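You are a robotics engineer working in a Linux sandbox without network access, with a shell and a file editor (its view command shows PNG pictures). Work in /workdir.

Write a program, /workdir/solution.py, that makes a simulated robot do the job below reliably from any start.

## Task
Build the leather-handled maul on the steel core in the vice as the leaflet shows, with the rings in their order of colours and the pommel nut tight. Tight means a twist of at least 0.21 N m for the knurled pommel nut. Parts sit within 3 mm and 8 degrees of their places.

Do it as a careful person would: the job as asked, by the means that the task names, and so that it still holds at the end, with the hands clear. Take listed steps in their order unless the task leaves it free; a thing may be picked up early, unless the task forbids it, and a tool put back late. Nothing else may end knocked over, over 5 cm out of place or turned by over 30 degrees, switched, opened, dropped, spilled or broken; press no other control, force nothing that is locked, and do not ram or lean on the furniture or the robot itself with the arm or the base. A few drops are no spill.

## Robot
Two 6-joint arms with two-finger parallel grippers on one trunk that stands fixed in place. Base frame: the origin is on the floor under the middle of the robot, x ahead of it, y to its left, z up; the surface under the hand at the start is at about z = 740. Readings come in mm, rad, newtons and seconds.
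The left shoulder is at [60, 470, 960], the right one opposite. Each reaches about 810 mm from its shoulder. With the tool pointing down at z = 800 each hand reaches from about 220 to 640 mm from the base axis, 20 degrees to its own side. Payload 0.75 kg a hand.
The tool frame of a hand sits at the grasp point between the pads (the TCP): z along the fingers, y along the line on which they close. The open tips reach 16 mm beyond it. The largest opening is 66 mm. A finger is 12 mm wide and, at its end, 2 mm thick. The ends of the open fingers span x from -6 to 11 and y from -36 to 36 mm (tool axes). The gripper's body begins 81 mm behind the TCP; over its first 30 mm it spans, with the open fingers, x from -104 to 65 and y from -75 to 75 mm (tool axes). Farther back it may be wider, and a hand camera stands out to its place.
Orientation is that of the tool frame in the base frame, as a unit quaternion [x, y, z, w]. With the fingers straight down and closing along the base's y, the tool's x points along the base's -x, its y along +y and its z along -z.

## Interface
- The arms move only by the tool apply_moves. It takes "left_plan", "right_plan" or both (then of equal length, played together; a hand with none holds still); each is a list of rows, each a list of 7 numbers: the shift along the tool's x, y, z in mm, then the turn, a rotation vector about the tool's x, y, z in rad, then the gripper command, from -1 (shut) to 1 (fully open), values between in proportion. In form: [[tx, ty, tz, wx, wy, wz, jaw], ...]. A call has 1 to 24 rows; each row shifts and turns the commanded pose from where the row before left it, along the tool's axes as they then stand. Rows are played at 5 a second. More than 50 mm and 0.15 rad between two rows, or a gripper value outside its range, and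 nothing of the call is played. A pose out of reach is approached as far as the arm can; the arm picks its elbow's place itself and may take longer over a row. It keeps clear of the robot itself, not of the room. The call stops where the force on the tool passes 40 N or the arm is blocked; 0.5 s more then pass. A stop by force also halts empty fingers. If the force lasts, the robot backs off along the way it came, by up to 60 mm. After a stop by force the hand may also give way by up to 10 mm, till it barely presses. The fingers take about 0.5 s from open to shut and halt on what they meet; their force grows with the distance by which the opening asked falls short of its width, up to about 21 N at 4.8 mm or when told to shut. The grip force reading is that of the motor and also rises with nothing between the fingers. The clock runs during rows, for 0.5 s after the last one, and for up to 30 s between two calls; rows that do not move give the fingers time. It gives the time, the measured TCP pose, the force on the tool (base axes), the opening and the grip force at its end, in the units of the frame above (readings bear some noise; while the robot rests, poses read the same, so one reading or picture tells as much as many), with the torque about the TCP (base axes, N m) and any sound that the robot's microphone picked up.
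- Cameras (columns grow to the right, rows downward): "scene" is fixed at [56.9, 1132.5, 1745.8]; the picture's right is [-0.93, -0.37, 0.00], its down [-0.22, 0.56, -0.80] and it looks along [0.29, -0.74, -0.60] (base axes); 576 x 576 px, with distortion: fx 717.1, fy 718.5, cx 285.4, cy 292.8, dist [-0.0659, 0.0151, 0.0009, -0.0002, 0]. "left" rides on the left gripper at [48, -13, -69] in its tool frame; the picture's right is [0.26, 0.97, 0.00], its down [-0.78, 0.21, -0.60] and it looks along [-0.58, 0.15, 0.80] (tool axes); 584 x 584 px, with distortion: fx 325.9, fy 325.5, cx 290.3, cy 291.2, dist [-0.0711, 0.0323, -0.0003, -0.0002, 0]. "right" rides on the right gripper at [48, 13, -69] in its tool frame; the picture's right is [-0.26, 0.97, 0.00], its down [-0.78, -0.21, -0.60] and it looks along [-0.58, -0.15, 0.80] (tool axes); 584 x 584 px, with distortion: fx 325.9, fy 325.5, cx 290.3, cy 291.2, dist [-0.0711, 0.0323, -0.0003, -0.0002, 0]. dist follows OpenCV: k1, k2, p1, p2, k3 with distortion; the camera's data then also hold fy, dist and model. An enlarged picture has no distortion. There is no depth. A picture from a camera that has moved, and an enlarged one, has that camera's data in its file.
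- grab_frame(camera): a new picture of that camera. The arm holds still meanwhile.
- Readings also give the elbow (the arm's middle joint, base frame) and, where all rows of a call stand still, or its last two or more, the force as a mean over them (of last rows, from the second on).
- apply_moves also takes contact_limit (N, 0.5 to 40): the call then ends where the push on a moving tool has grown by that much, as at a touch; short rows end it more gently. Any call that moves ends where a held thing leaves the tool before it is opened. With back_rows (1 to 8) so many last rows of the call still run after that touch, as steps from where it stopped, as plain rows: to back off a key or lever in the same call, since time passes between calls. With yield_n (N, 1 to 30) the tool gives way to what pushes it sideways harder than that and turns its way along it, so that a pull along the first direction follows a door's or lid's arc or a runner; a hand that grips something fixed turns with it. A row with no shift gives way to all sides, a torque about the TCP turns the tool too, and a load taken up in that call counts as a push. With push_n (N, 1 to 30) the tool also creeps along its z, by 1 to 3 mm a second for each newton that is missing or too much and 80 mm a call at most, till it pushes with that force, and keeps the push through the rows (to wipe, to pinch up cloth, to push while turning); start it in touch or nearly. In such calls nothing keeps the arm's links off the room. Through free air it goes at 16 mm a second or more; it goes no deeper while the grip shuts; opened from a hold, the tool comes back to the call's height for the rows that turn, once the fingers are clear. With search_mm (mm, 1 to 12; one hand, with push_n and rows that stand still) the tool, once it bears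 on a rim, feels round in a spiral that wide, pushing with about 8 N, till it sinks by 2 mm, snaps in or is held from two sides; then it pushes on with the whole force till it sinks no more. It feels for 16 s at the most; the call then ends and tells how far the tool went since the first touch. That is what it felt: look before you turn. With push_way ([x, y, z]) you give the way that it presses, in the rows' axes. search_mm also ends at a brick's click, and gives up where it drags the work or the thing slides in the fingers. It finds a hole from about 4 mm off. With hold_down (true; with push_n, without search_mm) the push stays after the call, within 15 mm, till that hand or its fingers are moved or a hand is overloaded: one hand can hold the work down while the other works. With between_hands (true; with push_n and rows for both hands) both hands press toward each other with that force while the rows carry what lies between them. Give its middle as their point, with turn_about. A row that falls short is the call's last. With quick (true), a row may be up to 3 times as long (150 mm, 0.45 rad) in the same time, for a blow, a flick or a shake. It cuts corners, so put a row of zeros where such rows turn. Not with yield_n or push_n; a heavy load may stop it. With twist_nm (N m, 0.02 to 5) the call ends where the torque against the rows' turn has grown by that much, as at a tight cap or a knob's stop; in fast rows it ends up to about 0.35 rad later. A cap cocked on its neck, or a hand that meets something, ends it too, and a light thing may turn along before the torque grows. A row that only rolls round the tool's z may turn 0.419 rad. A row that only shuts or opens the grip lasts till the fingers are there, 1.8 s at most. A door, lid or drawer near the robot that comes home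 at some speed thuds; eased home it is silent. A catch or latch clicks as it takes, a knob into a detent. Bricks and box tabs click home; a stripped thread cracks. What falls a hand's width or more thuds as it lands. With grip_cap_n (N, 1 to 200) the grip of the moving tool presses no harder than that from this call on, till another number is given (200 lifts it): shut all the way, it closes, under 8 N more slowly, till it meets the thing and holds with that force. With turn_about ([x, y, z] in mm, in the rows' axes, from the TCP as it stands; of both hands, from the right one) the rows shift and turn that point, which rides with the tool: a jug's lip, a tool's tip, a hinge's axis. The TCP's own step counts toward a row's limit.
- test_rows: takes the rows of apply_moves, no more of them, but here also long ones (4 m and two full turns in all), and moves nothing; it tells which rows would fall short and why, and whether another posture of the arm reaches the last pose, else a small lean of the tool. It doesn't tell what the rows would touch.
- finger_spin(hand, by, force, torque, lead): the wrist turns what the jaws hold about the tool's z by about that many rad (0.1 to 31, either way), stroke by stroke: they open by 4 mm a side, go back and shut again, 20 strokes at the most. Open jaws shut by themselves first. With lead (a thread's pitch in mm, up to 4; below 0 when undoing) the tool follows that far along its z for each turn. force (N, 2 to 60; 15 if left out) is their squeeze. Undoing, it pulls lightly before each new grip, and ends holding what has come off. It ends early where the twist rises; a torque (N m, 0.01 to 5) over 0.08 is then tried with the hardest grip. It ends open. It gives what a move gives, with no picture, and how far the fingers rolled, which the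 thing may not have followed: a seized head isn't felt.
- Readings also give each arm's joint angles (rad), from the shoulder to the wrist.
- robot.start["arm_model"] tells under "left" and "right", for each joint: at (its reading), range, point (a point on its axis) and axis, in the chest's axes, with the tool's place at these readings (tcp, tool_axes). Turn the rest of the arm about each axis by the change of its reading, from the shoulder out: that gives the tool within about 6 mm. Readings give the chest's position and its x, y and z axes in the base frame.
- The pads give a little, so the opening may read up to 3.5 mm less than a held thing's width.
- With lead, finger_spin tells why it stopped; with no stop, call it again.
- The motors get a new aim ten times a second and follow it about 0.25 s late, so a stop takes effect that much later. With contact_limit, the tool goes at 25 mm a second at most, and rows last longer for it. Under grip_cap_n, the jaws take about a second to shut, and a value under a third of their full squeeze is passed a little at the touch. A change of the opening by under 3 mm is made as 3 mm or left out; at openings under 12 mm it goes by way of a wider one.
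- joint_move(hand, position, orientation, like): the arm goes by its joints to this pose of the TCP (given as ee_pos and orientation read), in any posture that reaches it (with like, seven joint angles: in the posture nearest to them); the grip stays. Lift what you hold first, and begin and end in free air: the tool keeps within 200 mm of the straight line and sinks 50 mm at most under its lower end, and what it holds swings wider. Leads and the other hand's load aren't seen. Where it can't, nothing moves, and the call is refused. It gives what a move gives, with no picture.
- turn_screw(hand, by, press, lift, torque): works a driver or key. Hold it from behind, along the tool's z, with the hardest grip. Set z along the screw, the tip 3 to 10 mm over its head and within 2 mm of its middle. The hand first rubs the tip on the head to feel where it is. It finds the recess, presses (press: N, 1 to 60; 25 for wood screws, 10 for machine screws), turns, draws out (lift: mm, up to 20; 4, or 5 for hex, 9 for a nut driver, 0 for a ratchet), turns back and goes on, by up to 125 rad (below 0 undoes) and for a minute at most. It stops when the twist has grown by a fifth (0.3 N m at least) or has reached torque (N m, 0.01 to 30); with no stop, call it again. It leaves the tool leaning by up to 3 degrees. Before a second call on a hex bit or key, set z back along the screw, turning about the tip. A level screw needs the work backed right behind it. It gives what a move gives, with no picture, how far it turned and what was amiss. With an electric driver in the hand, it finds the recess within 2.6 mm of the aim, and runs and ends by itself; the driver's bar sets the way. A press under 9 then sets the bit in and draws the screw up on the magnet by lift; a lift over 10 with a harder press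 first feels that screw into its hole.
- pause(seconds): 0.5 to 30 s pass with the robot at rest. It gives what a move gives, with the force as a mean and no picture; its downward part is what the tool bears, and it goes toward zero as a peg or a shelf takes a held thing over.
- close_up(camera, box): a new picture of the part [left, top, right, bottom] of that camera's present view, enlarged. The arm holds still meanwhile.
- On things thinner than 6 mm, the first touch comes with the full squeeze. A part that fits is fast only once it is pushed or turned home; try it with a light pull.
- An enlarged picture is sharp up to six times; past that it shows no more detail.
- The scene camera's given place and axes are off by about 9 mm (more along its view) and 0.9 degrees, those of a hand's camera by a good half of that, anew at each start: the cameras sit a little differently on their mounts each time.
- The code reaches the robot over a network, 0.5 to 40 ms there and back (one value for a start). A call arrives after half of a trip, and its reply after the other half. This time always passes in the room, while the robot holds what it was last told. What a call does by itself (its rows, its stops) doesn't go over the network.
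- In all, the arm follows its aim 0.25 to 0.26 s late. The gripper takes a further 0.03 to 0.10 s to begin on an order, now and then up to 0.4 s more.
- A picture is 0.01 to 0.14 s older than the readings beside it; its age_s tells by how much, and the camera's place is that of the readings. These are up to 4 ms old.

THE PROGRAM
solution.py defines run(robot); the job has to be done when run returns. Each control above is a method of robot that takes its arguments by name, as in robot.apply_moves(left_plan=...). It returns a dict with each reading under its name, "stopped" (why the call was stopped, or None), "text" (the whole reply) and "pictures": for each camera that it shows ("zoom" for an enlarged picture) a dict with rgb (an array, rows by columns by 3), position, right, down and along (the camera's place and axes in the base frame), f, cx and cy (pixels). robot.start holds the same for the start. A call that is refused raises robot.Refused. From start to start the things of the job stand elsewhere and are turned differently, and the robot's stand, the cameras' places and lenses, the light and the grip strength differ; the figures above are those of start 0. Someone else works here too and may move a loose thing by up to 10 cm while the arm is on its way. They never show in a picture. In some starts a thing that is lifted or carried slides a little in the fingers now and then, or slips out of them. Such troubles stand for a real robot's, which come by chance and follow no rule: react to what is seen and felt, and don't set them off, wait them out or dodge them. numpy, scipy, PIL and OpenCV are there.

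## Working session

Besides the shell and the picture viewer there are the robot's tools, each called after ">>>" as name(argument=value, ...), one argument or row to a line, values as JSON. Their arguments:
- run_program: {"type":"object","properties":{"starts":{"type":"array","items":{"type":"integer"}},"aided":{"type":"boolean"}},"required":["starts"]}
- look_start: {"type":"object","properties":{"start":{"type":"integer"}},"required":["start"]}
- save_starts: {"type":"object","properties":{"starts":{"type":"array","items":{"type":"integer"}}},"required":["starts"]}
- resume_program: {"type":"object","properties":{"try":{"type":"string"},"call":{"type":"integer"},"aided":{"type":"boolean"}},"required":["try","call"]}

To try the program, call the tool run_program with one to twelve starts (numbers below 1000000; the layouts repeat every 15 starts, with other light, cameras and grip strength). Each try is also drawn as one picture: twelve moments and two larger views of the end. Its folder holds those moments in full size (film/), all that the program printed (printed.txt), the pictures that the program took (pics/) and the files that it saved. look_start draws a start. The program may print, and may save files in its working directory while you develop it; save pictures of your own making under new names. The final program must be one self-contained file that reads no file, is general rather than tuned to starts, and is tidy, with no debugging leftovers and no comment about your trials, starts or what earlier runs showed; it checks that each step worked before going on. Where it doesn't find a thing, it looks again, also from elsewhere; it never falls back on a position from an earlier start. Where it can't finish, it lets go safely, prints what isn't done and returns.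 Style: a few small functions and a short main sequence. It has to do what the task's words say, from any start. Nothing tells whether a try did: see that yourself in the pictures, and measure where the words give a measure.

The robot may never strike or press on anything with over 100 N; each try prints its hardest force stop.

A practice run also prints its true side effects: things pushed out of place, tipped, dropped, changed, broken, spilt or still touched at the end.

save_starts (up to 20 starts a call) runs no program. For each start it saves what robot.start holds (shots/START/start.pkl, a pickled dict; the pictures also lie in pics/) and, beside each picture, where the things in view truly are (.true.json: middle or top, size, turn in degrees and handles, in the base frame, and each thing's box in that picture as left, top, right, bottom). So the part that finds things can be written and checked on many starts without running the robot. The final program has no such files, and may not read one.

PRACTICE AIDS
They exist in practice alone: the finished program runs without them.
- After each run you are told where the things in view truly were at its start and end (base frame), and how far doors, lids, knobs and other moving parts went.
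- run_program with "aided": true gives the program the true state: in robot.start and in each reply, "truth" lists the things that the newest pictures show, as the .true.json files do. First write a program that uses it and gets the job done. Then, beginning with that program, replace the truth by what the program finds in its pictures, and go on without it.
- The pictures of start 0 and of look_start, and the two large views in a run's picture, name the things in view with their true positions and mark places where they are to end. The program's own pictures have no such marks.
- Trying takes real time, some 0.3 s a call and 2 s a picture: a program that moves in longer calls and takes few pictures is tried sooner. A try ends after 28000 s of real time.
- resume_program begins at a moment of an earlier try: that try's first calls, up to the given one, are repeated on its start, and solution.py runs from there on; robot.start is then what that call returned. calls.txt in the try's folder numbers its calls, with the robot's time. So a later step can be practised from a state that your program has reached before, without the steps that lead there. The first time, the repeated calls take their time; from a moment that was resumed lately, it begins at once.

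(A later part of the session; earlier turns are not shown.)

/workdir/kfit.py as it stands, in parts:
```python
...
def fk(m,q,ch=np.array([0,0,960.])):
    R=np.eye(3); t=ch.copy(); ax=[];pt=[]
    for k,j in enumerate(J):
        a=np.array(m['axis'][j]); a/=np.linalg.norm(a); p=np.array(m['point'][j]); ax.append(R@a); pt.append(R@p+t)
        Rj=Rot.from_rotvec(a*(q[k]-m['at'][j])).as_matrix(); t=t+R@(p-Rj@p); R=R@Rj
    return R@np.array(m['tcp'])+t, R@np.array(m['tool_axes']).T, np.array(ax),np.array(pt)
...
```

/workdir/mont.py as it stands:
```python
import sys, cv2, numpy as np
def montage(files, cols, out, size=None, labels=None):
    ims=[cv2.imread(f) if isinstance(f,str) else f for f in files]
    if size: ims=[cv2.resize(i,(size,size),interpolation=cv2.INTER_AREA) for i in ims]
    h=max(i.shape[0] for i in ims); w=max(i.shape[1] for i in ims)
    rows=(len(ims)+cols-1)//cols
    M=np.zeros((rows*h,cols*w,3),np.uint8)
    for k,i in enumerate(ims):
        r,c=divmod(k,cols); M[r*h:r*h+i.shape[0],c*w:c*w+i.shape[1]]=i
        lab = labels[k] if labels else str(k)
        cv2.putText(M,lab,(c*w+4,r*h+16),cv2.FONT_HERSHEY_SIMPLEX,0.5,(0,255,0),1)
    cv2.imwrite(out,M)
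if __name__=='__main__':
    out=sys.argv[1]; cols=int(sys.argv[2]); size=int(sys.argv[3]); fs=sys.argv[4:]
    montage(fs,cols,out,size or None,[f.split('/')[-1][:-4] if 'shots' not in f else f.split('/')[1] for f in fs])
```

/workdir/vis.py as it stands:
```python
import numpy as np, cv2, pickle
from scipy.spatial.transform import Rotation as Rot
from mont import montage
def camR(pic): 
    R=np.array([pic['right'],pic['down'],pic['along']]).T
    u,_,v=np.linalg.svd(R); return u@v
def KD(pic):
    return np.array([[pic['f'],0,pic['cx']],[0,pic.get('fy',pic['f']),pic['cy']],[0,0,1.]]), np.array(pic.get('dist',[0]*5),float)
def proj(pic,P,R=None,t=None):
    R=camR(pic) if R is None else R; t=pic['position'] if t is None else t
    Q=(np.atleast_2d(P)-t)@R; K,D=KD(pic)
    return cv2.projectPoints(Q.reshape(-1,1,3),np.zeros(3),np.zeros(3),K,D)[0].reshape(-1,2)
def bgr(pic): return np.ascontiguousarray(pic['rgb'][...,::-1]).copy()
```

```bash
cd /workdir; python - <<'EOF'
from vis import *
import glob
np.set_printoptions(suppress=True,precision=1,linewidth=170)
for run in sorted(glob.glob('runs/007*')):
    rec=pickle.load(open(run+'/rec.pkl','rb'))
    for b in range(3):
        r=rec[b*50:b*50+50]; c=np.array([x[0] for x in r]); q=np.array([x[1] for x in r]); e=(c-q)*1000; dq=np.diff(q,axis=0)*1000
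        print(run,b)
        print(' e+',np.array([e[1:40][dq[:39,j]>4,j].mean() for j in range(6)]),'sd',np.array([e[1:40][dq[:39,j]>4,j].std() for j in range(6)]))
        print(' e-',np.array([e[1:40][dq[:39,j]<-4,j].mean() for j in range(6)]),'sd',np.array([e[1:40][dq[:39,j]<-4,j].std() for j in range(6)]))
        print(' pause',e[39],e[40],e[45]); print(' dither',*e[46:50])
L=pickle.load(open(run+'/log.pkl','rb'))['log']; montage([bgr(e['pic']) for e in L],2,'v/a.png')
EOF
```

```text
runs/007_start15 0
 e+ [ 5.9 -4.8 -3.8  0.3 -1.4  1.2] sd [2.3 1.4 3.5 4.2 3.5 7.2]
 e- [ -4.7 -22.1 -19.9  -0.   -2.9  -2.4] sd [1.8 1.6 2.6 5.4 3.6 6.5]
 pause [ 2.5 -4.2 -8.7 -3.1  5.4  1.8] [  3.2  -3.7 -10.5  -0.6   4.8   0.8] [  1.8  -5.3 -12.8   0.4   4.3  -1.2]
 dither [ -2.5 -10.7 -13.5   0.4   1.8  -0.9] [ -0.2 -10.7 -14.2   6.2  -4.   -6.5] [ -0.5 -15.4 -10.1   8.4   0.9  -4.1] [ -2.   -9.2 -12.7  -5.7  -0.4   1.4]
runs/007_start15 1
 e+ [ 4.3 -7.  -1.9 -1.  -1.1 -4.3] sd [ 1.7  2.8  3.4 13.9  3.9 13. ]
 e- [ -4.3 -33.7 -16.7   3.2  -4.1   1.7] sd [ 2.5  1.1  2.5  9.9  4.6 14.2]
 pause [ -5.1 -31.7 -16.4   1.2   3.9   1.3] [ -4.7 -30.5 -17.3   3.3   5.5  -2.3] [ -3.1 -26.7 -15.1   1.9   3.9  -1.5]
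 dither [ -2.1 -20.  -13.8  11.2   4.9 -18.8] [ -1.8 -12.2 -11.6   4.5  -0.6  -8.1] [ -1.7 -17.7 -16.1 -13.5  -2.9   8.1] [ -1.7 -15.2  -9.9   8.6  -3.8  -9.5]
runs/007_start15 2
 e+ [ 4.6 -4.2 -0.5  1.3  1.7 -1.7] sd [1.3 3.3 3.  4.6 3.1 6.5]
 e- [ -6.4 -19.  -14.3   0.1  -1.3  -2.7] sd [2.2 3.6 3.3 5.9 3.2 7.6]
 pause [-1.6 -7.8 -8.1 -1.5  0.2  2.9] [-1.6 -8.  -7.8 -1.5  0.1  2.9] [-2.3 -8.5 -6.6 -1.2 -0.7  1.9]
 dither [ -2.4 -11.8  -7.9  -3.6   2.4  -3.4] [ -0.6 -17.9  -6.6   5.1   9.3  -7.2] [  2.1 -13.6  -7.4  -7.   -2.    4.1] [ -2.7 -12.8  -9.1 -10.8  -1.    8.6]
```

View /workdir/v/a.png

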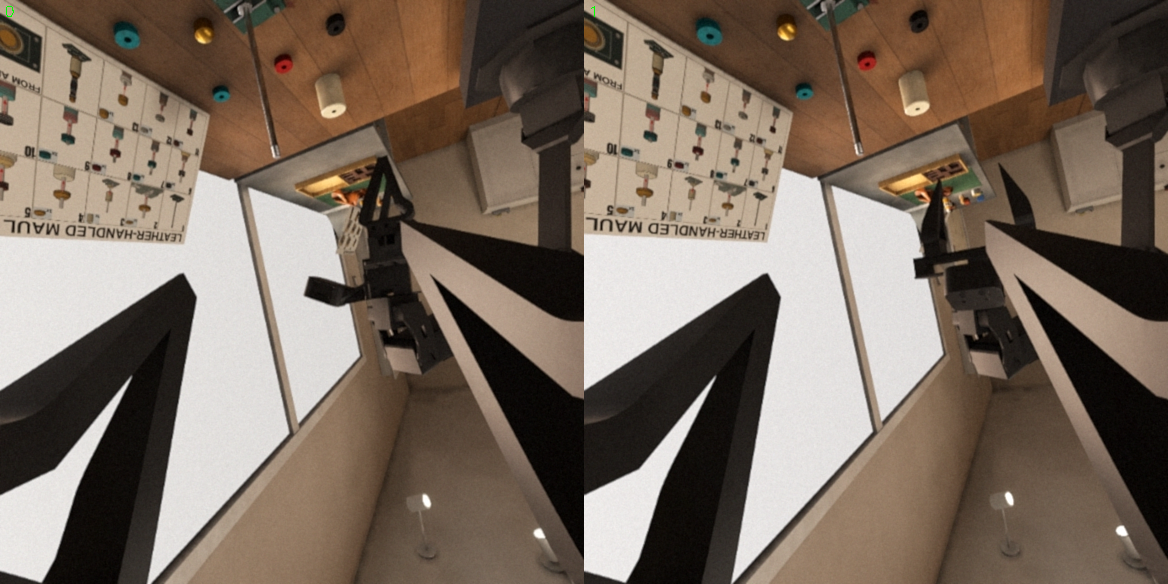

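>>> save_starts(
  starts=[15,16,17,18,19,20,21,22,23,24,25,26,27,28,29,30,31,32,33,34],
)

```text
shots/15: start.pkl, pics/000_scene.true.json, pics/000_right.true.json, pics/000_left.true.json
shots/16: start.pkl, pics/000_scene.true.json, pics/000_right.true.json, pics/000_left.true.json
shots/17: start.pkl, pics/000_scene.true.json, pics/000_right.true.json, pics/000_left.true.json
shots/18: start.pkl, pics/000_scene.true.json, pics/000_right.true.json, pics/000_left.true.json
shots/19: start.pkl, pics/000_scene.true.json, pics/000_right.true.json, pics/000_left.true.json
shots/20: start.pkl, pics/000_scene.true.json, pics/000_right.true.json, pics/000_left.true.json
shots/21: start.pkl, pics/000_scene.true.json, pics/000_right.true.json, pics/000_left.true.json
shots/22: start.pkl, pics/000_scene.true.json, pics/000_right.true.json, pics/000_left.true.json
shots/23: start.pkl, pics/000_scene.true.json, pics/000_right.true.json, pics/000_left.true.json
shots/24: start.pkl, pics/000_scene.true.json, pics/000_right.true.json, pics/000_left.true.json
shots/25: start.pkl, pics/000_scene.true.json, pics/000_right.true.json, pics/000_left.true.json
shots/26: start.pkl, pics/000_scene.true.json, pics/000_right.true.json, pics/000_left.true.json
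shots/27: start.pkl, pics/000_scene.true.json, pics/000_right.true.json, pics/000_left.true.json
shots/28: start.pkl, pics/000_scene.true.json, pics/000_right.true.json, pics/000_left.true.json
shots/29: start.pkl, pics/000_scene.true.json, pics/000_right.true.json, pics/000_left.true.json
shots/30: start.pkl, pics/000_scene.true.json, pics/000_right.true.json, pics/000_left.true.json
shots/31: start.pkl, pics/000_scene.true.json, pics/000_right.true.json, pics/000_left.true.json
shots/32: start.pkl, pics/000_scene.true.json, pics/000_right.true.json, pics/000_left.true.json
shots/33: start.pkl, pics/000_scene.true.json, pics/000_right.true.json, pics/000_left.true.json
shots/34: start.pkl, pics/000_scene.true.json, pics/000_right.true.json, pics/000_left.true.json
```

>>> save_starts(
  starts=[35,36,37,38,39,40,41,42,43,44,45,46,47,48,49,50,51,52,53,54],
)

```text
shots/35: start.pkl, pics/000_scene.true.json, pics/000_right.true.json, pics/000_left.true.json
shots/36: start.pkl, pics/000_scene.true.json, pics/000_right.true.json, pics/000_left.true.json
shots/37: start.pkl, pics/000_scene.true.json, pics/000_right.true.json, pics/000_left.true.json
shots/38: start.pkl, pics/000_scene.true.json, pics/000_right.true.json, pics/000_left.true.json
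shots/39: start.pkl, pics/000_scene.true.json, pics/000_right.true.json, pics/000_left.true.json
shots/40: start.pkl, pics/000_scene.true.json, pics/000_right.true.json, pics/000_left.true.json
shots/41: start.pkl, pics/000_scene.true.json, pics/000_right.true.json, pics/000_left.true.json
shots/42: start.pkl, pics/000_scene.true.json, pics/000_right.true.json, pics/000_left.true.json
shots/43: start.pkl, pics/000_scene.true.json, pics/000_right.true.json, pics/000_left.true.json
shots/44: start.pkl, pics/000_scene.true.json, pics/000_right.true.json, pics/000_left.true.json
shots/45: start.pkl, pics/000_scene.true.json, pics/000_right.true.json, pics/000_left.true.json
shots/46: start.pkl, pics/000_scene.true.json, pics/000_right.true.json, pics/000_left.true.json
shots/47: start.pkl, pics/000_scene.true.json, pics/000_right.true.json, pics/000_left.true.json
shots/48: start.pkl, pics/000_scene.true.json, pics/000_right.true.json, pics/000_left.true.json
shots/49: start.pkl, pics/000_scene.true.json, pics/000_right.true.json, pics/000_left.true.json
shots/50: start.pkl, pics/000_scene.true.json, pics/000_right.true.json, pics/000_left.true.json
shots/51: start.pkl, pics/000_scene.true.json, pics/000_right.true.json, pics/000_left.true.json
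shots/52: start.pkl, pics/000_scene.true.json, pics/000_right.true.json, pics/000_left.true.json
shots/53: start.pkl, pics/000_scene.true.json, pics/000_right.true.json, pics/000_left.true.json
shots/54: start.pkl, pics/000_scene.true.json, pics/000_right.true.json, pics/000_left.true.json
```

```bash
cd /workdir; python - <<'EOF'
from vis import *
np.set_printoptions(suppress=True,precision=2,linewidth=170)
ims=[]
for s in range(55):
    d=pickle.load(open(f'shots/{s}/start.pkl','rb'))
    if s>=15: ims.append(bgr(d['pictures']['scene']))
    if s%5 and s>6: continue
    o=[]
    for h in('left','right'):
        m=d['arm_model'][h]; R=np.array(m['tool_axes']).T; p=d['pictures'][h]
        o+=[R.T@(p['position']-d[h+'_ee_pos']),R.T@p['along'],p['f'],p['rgb'].shape[:2]]
    p=d['pictures']['scene']; print(s,*o[:4],o[4],p['position'],p['f'],p['rgb'].shape[:2])
montage(ims,8,'v/a.png',220,[str(s) for s in range(15,55)])
EOF
```

```text
0 [ 46.91 -12.   -69.35] [-0.58  0.15  0.8 ] 325.9 (584, 584) [ 47.41  12.92 -68.81] [  56.9 1132.5 1745.8] 717.1 (576, 576)
1 [ 46.63 -12.3  -69.43] [-0.58  0.15  0.8 ] 325.9 (584, 584) [ 47.03  12.85 -68.55] [ 102.6  789.3 1556.7] 607.6 (576, 576)
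2 [ 48.18 -13.75 -69.24] [-0.58  0.15  0.8 ] 325.9 (584, 584) [ 48.05  11.91 -68.58] [ 130.2  630.5 1652.9] 523.9 (576, 576)
3 [ 47.47 -13.43 -69.39] [-0.58  0.15  0.8 ] 325.9 (584, 584) [ 47.84  12.23 -68.74] [ 164.2  666.2 1444.2] 567.7 (576, 576)
4 [ 47.48 -11.77 -69.46] [-0.58  0.15  0.8 ] 325.9 (584, 584) [ 48.03  13.04 -68.8 ] [  -61.  -1008.7  1674.4] 717.1 (576, 576)
5 [ 48.61 -13.27 -69.33] [-0.58  0.15  0.8 ] 325.9 (584, 584) [ 48.43  12.22 -68.74] [  89.7 -774.5 1535. ] 655.6 (576, 576)
6 [ 48.46 -12.73 -69.29] [-0.58  0.15  0.8 ] 325.9 (584, 584) [ 48.4   12.52 -68.97] [ 206.3  690.9 1519.4] 505.0 (576, 576)
10 [ 46.71 -13.4  -69.29] [-0.58  0.15  0.8 ] 325.9 (584, 584) [ 47.15  12.31 -68.35] [ -112.5 -1059.5  2188.6] 717.1 (576, 576)
15 [ 46.93 -12.14 -69.54] [-0.58  0.15  0.8 ] 325.9 (584, 584) [ 47.51  12.69 -69.1 ] [ 250.9  697.5 1614.9] 479.5 (576, 576)
20 [ 47.5  -13.47 -69.35] [-0.58  0.15  0.8 ] 325.9 (584, 584) [ 47.88  12.06 -68.97] [ 186.3 -937.1 1916.1] 717.1 (576, 576)
25 [ 46.88 -12.62 -69.31] [-0.58  0.15  0.8 ] 325.9 (584, 584) [ 46.99  12.81 -68.6 ] [ -93.  -993.1 2247.4] 717.1 (576, 576)
30 [ 48.07 -11.71 -69.16] [-0.58  0.15  0.8 ] 325.9 (584, 584) [ 47.93  13.27 -68.7 ] [ 125.7  923.7 1442.3] 614.6 (576, 576)
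35 [ 48.35 -13.61 -69.12] [-0.58  0.15  0.8 ] 325.9 (584, 584) [ 48.14  12.26 -68.86] [ 227.1 -650.7 1721.4] 578.8 (576, 576)
40 [ 46.5  -12.22 -69.3 ] [-0.58  0.15  0.8 ] 325.9 (584, 584) [ 47.2   12.88 -68.7 ] [  159.  -1060.9  1691.1] 717.1 (576, 576)
45 [ 48.5  -12.56 -69.22] [-0.58  0.15  0.8 ] 325.9 (584, 584) [ 48.41  12.59 -68.58] [  81.7 -539.  1727.2] 540.5 (576, 576)
50 [ 47.21 -12.19 -69.53] [-0.58  0.15  0.8 ] 325.9 (584, 584) [ 47.44  12.96 -68.82] [ 164.3 -773.7 1568.9] 663.9 (576, 576)
```

View /workdir/v/a.png

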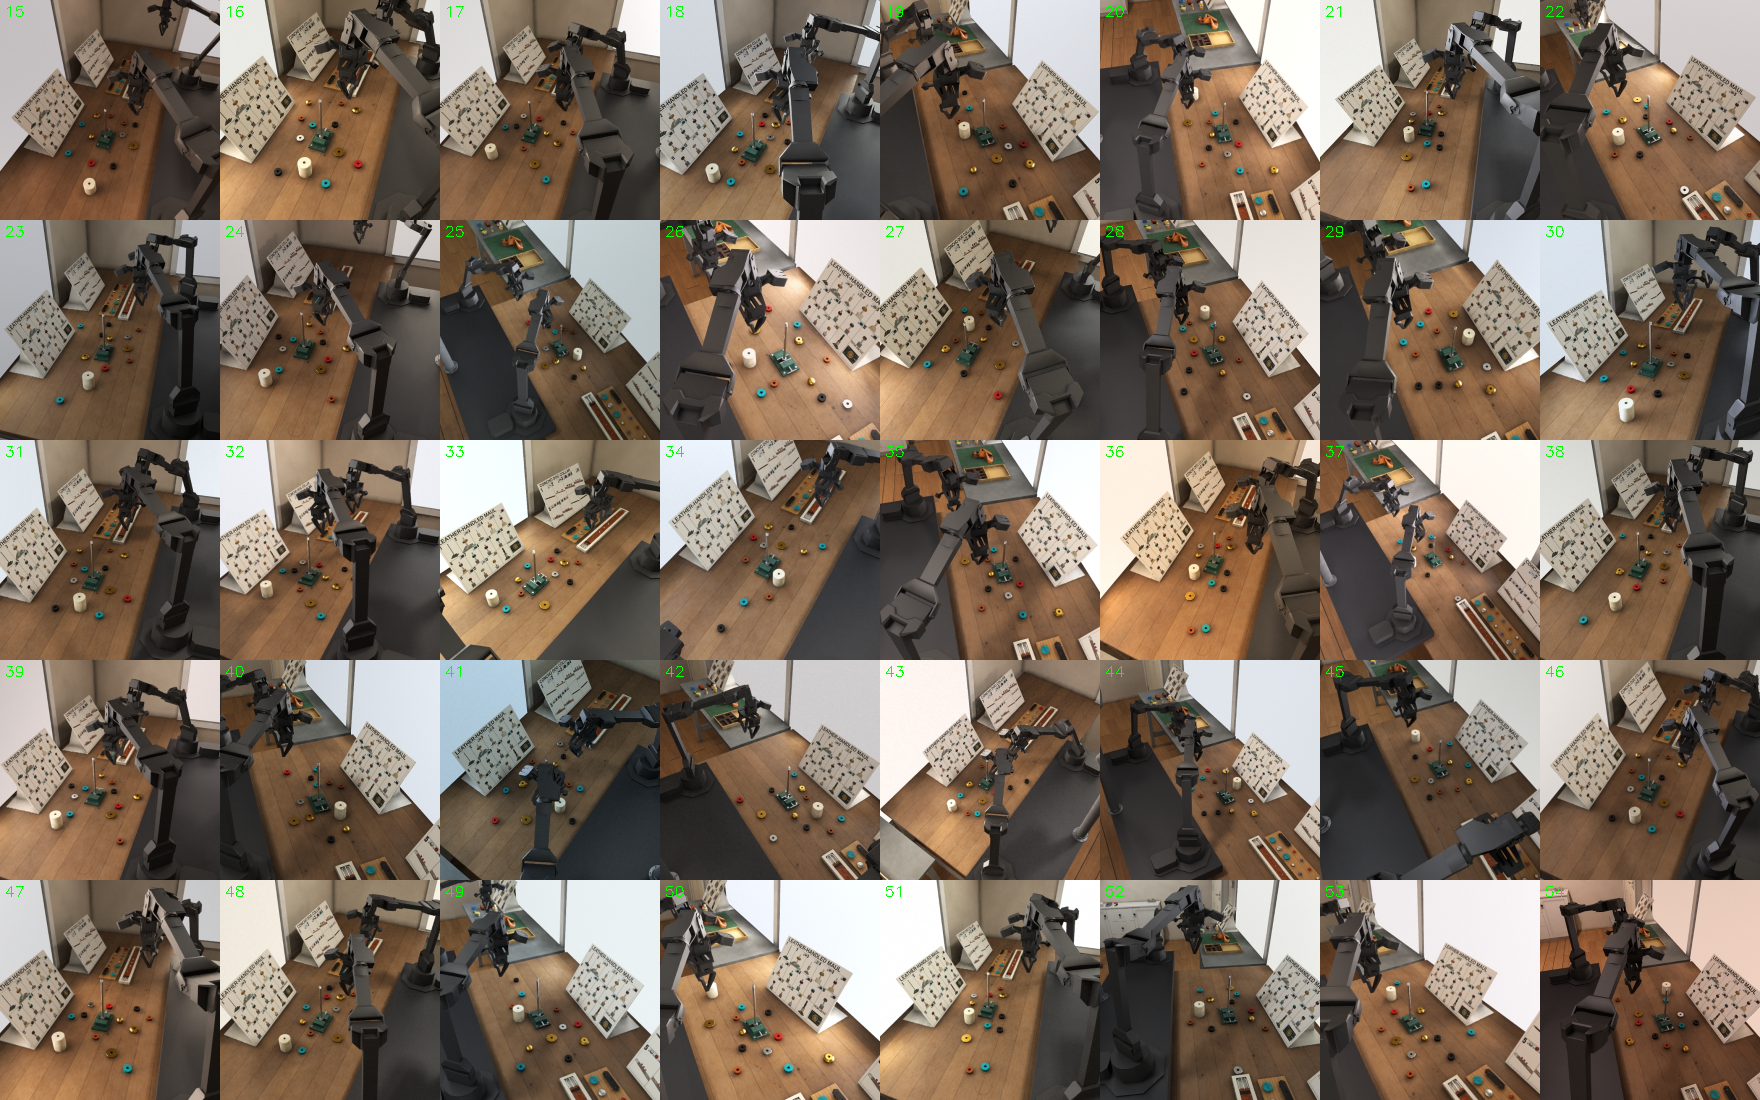

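```bash
cd /workdir; cat > colstat.py <<'EOF'
from vis import *
import json
np.set_printoptions(suppress=True,precision=2,linewidth=170)
for run in ('004_start0','004_start5'):
  L=pickle.load(open(f'runs/{run}/log.pkl','rb'))['log']
  for h in('left','right'):
    o=[]
    for e in L:
        if e['cam']!=h: continue
        R=Rot.from_quat(e['read'][h+'_orientation']).as_matrix(); o.append(np.r_[R.T@(e['pic']['position']-e['read'][h+'_ee_pos']),Rot.from_matrix(R.T@camR(e['pic'])).as_rotvec(degrees=True)])
    print(run,h,np.mean(o,0),np.std(o,0))
def kind(t):
    n=t['name']; s=int(t['size'][0])
    if 'handle' in n: return {29:'brown',32:'black',34:'teal',35:'red'}[s]
    return {'washer':'washer','head':'head','ferrule':'ferrule','ring':'butt','nut':'nut'}.get(n.split()[-1])
D={}
for s in range(55):
    d=pickle.load(open(f'shots/{s}/start.pkl','rb'))
    for c in('scene',):
        im=d['pictures'][c]['rgb'].astype(float); lg=np.log(im+4)
        for t in json.load(open(f'shots/{s}/pics/000_{c}.true.json'))['things']:
            k=kind(t)
            if not k: continue
            l,tp,r,b=t['box']; w=r-l; hh=b-tp
            if min(l,tp)<30 or max(r,b)>545: continue
            yy,xx=np.mgrid[:576,:576]; rr=np.hypot((xx-(l+r)/2)/w*2,(yy-(tp+b)/2)/hh*2)
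            a=np.median(lg[rr<.75],0); bg=np.median(lg[(rr>1.3)&(rr<2.6)],0)
            if bg[0]-bg[2]<.3: continue
            x=a-bg; D.setdefault(k,[]).append([x[0]-x[1],x[2]-x[1],x[1]]); D.setdefault('table',[]).append([bg[0]-bg[1],bg[2]-bg[1],bg[1]])
for k,v in D.items(): print(k,len(v),*np.percentile(v,[2,10,50,90,98],axis=0).T)
EOF
python colstat.py
```

```text
004_start0 left [ 47.45 -11.85 -69.37 -31.14 -23.97  72.45] [0.56 0.33 0.22 0.05 0.05 0.05]
004_start0 right [ 47.28  12.77 -68.79 -25.69 -33.35 100.81] [0.23 0.38 0.24 0.06 0.05 0.05]
004_start5 left [ 48.27 -13.39 -69.29 -31.09 -23.97  72.39] [0.47 0.38 0.24 0.05 0.06 0.04]
004_start5 right [ 48.25  12.56 -68.76 -25.64 -33.31 100.75] [0.26 0.39 0.22 0.07 0.06 0.05]Traceback (most recent call last):
  File "/workdir/colstat.py", line 24, in <module>
    l,tp,r,b=t['box']; w=r-l; hh=b-tp
             ~^^^^^^^
KeyError: 'box'
```

```bash
cd /workdir; sed -i "s/if not k: continue/if not k or 'box' not in t: continue/" colstat.py; python colstat.py | tail -10; python - <<'EOF'
from vis import *
from kfit import fk,J
np.set_printoptions(suppress=True,precision=2,linewidth=170)
for run in ('004_start0','004_start5'):
  S=pickle.load(open(f'runs/{run}/log.pkl','rb')); L=S['log']
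  for h in('left','right'):
    o=[];Q=[]
    for e in L:
        if e['cam']!=h: continue
        q=np.array(e['read'][h+'_joint angles'])[J]; p,R,_,_=fk(S['start']['arm_model'][h],q)
        o.append(np.r_[e['pic']['position']-p-R@[48,-13 if h=='left' else 13,-69], e['read'][h+'_ee_pos']-p]); Q.append(q)
    o=np.array(o); print(run,h,o.mean(0),o.std(0),(o[:,:3]-o[:,3:]).mean(0),(o[:,:3]-o[:,3:]).std(0))
EOF
```

```text
washer 55 [-0.13 -0.04  0.06  0.09  0.09] [-0.84 -0.81 -0.75 -0.61  0.11] [-0.52 -0.39 -0.09  0.35  0.62]
table 655 [0.2  0.24 0.31 0.36 0.42] [-0.46 -0.41 -0.35 -0.27 -0.22] [3.99 4.14 4.44 4.75 4.91]
head 54 [-0.26 -0.25 -0.21 -0.18 -0.16] [0.05 0.09 0.14 0.22 0.25] [0.32 0.44 0.61 0.84 1.02]
ferrule 55 [-0.1  -0.06  0.04  0.07  0.08] [-0.87 -0.82 -0.7  -0.61 -0.44] [-0.36 -0.19  0.17  0.46  0.61]
brown 109 [0.25 0.34 0.39 0.55 0.61] [-0.63 -0.51 -0.25 -0.16 -0.07] [-1.03 -0.87 -0.43 -0.25 -0.19]
black 110 [-0.24 -0.22 -0.2  -0.15 -0.05] [0.19 0.22 0.27 0.3  0.32] [-1.45 -1.23 -1.02 -0.82 -0.21]
teal 109 [-2.18 -2.04 -1.79 -1.24 -0.35] [0.21 0.3  0.38 0.41 0.43] [-0.23  0.15  0.38  0.48  0.6 ]
red 55 [0.37 0.77 1.06 1.13 1.14] [0.07 0.19 0.25 0.27 0.28] [-0.99 -0.95 -0.84 -0.61 -0.33]
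butt 54 [-0.3  -0.28 -0.25 -0.24 -0.22] [0.19 0.21 0.25 0.29 0.3 ] [-0.03  0.1   0.47  0.87  0.99]
nut 54 [-0.    0.03  0.06  0.09  0.11] [-1.32 -1.11 -0.96 -0.83 -0.59] [-0.15 -0.08  0.16  0.38  0.44]
004_start0 left [ 1.16  0.88  0.26  0.07  0.02 -0.09] [0.23 0.28 0.31 0.22 0.26 0.3 ] [1.09 0.86 0.34] [0.19 0.24 0.12]
004_start0 right [ 0.72  0.36 -0.28 -0.04  0.02 -0.02] [0.28 0.28 0.37 0.3  0.18 0.35] [ 0.76  0.34 -0.25] [0.24 0.23 0.2 ]
004_start5 left [-0.65 -0.41  0.29 -0.04 -0.04 -0.  ] [0.28 0.26 0.33 0.32 0.24 0.33] [-0.61 -0.37  0.29] [0.22 0.22 0.17]
004_start5 right [-0.25 -0.58 -0.34 -0.04 -0.05 -0.05] [0.26 0.32 0.32 0.25 0.23 0.32] [-0.22 -0.53 -0.28] [0.22 0.27 0.19]
```

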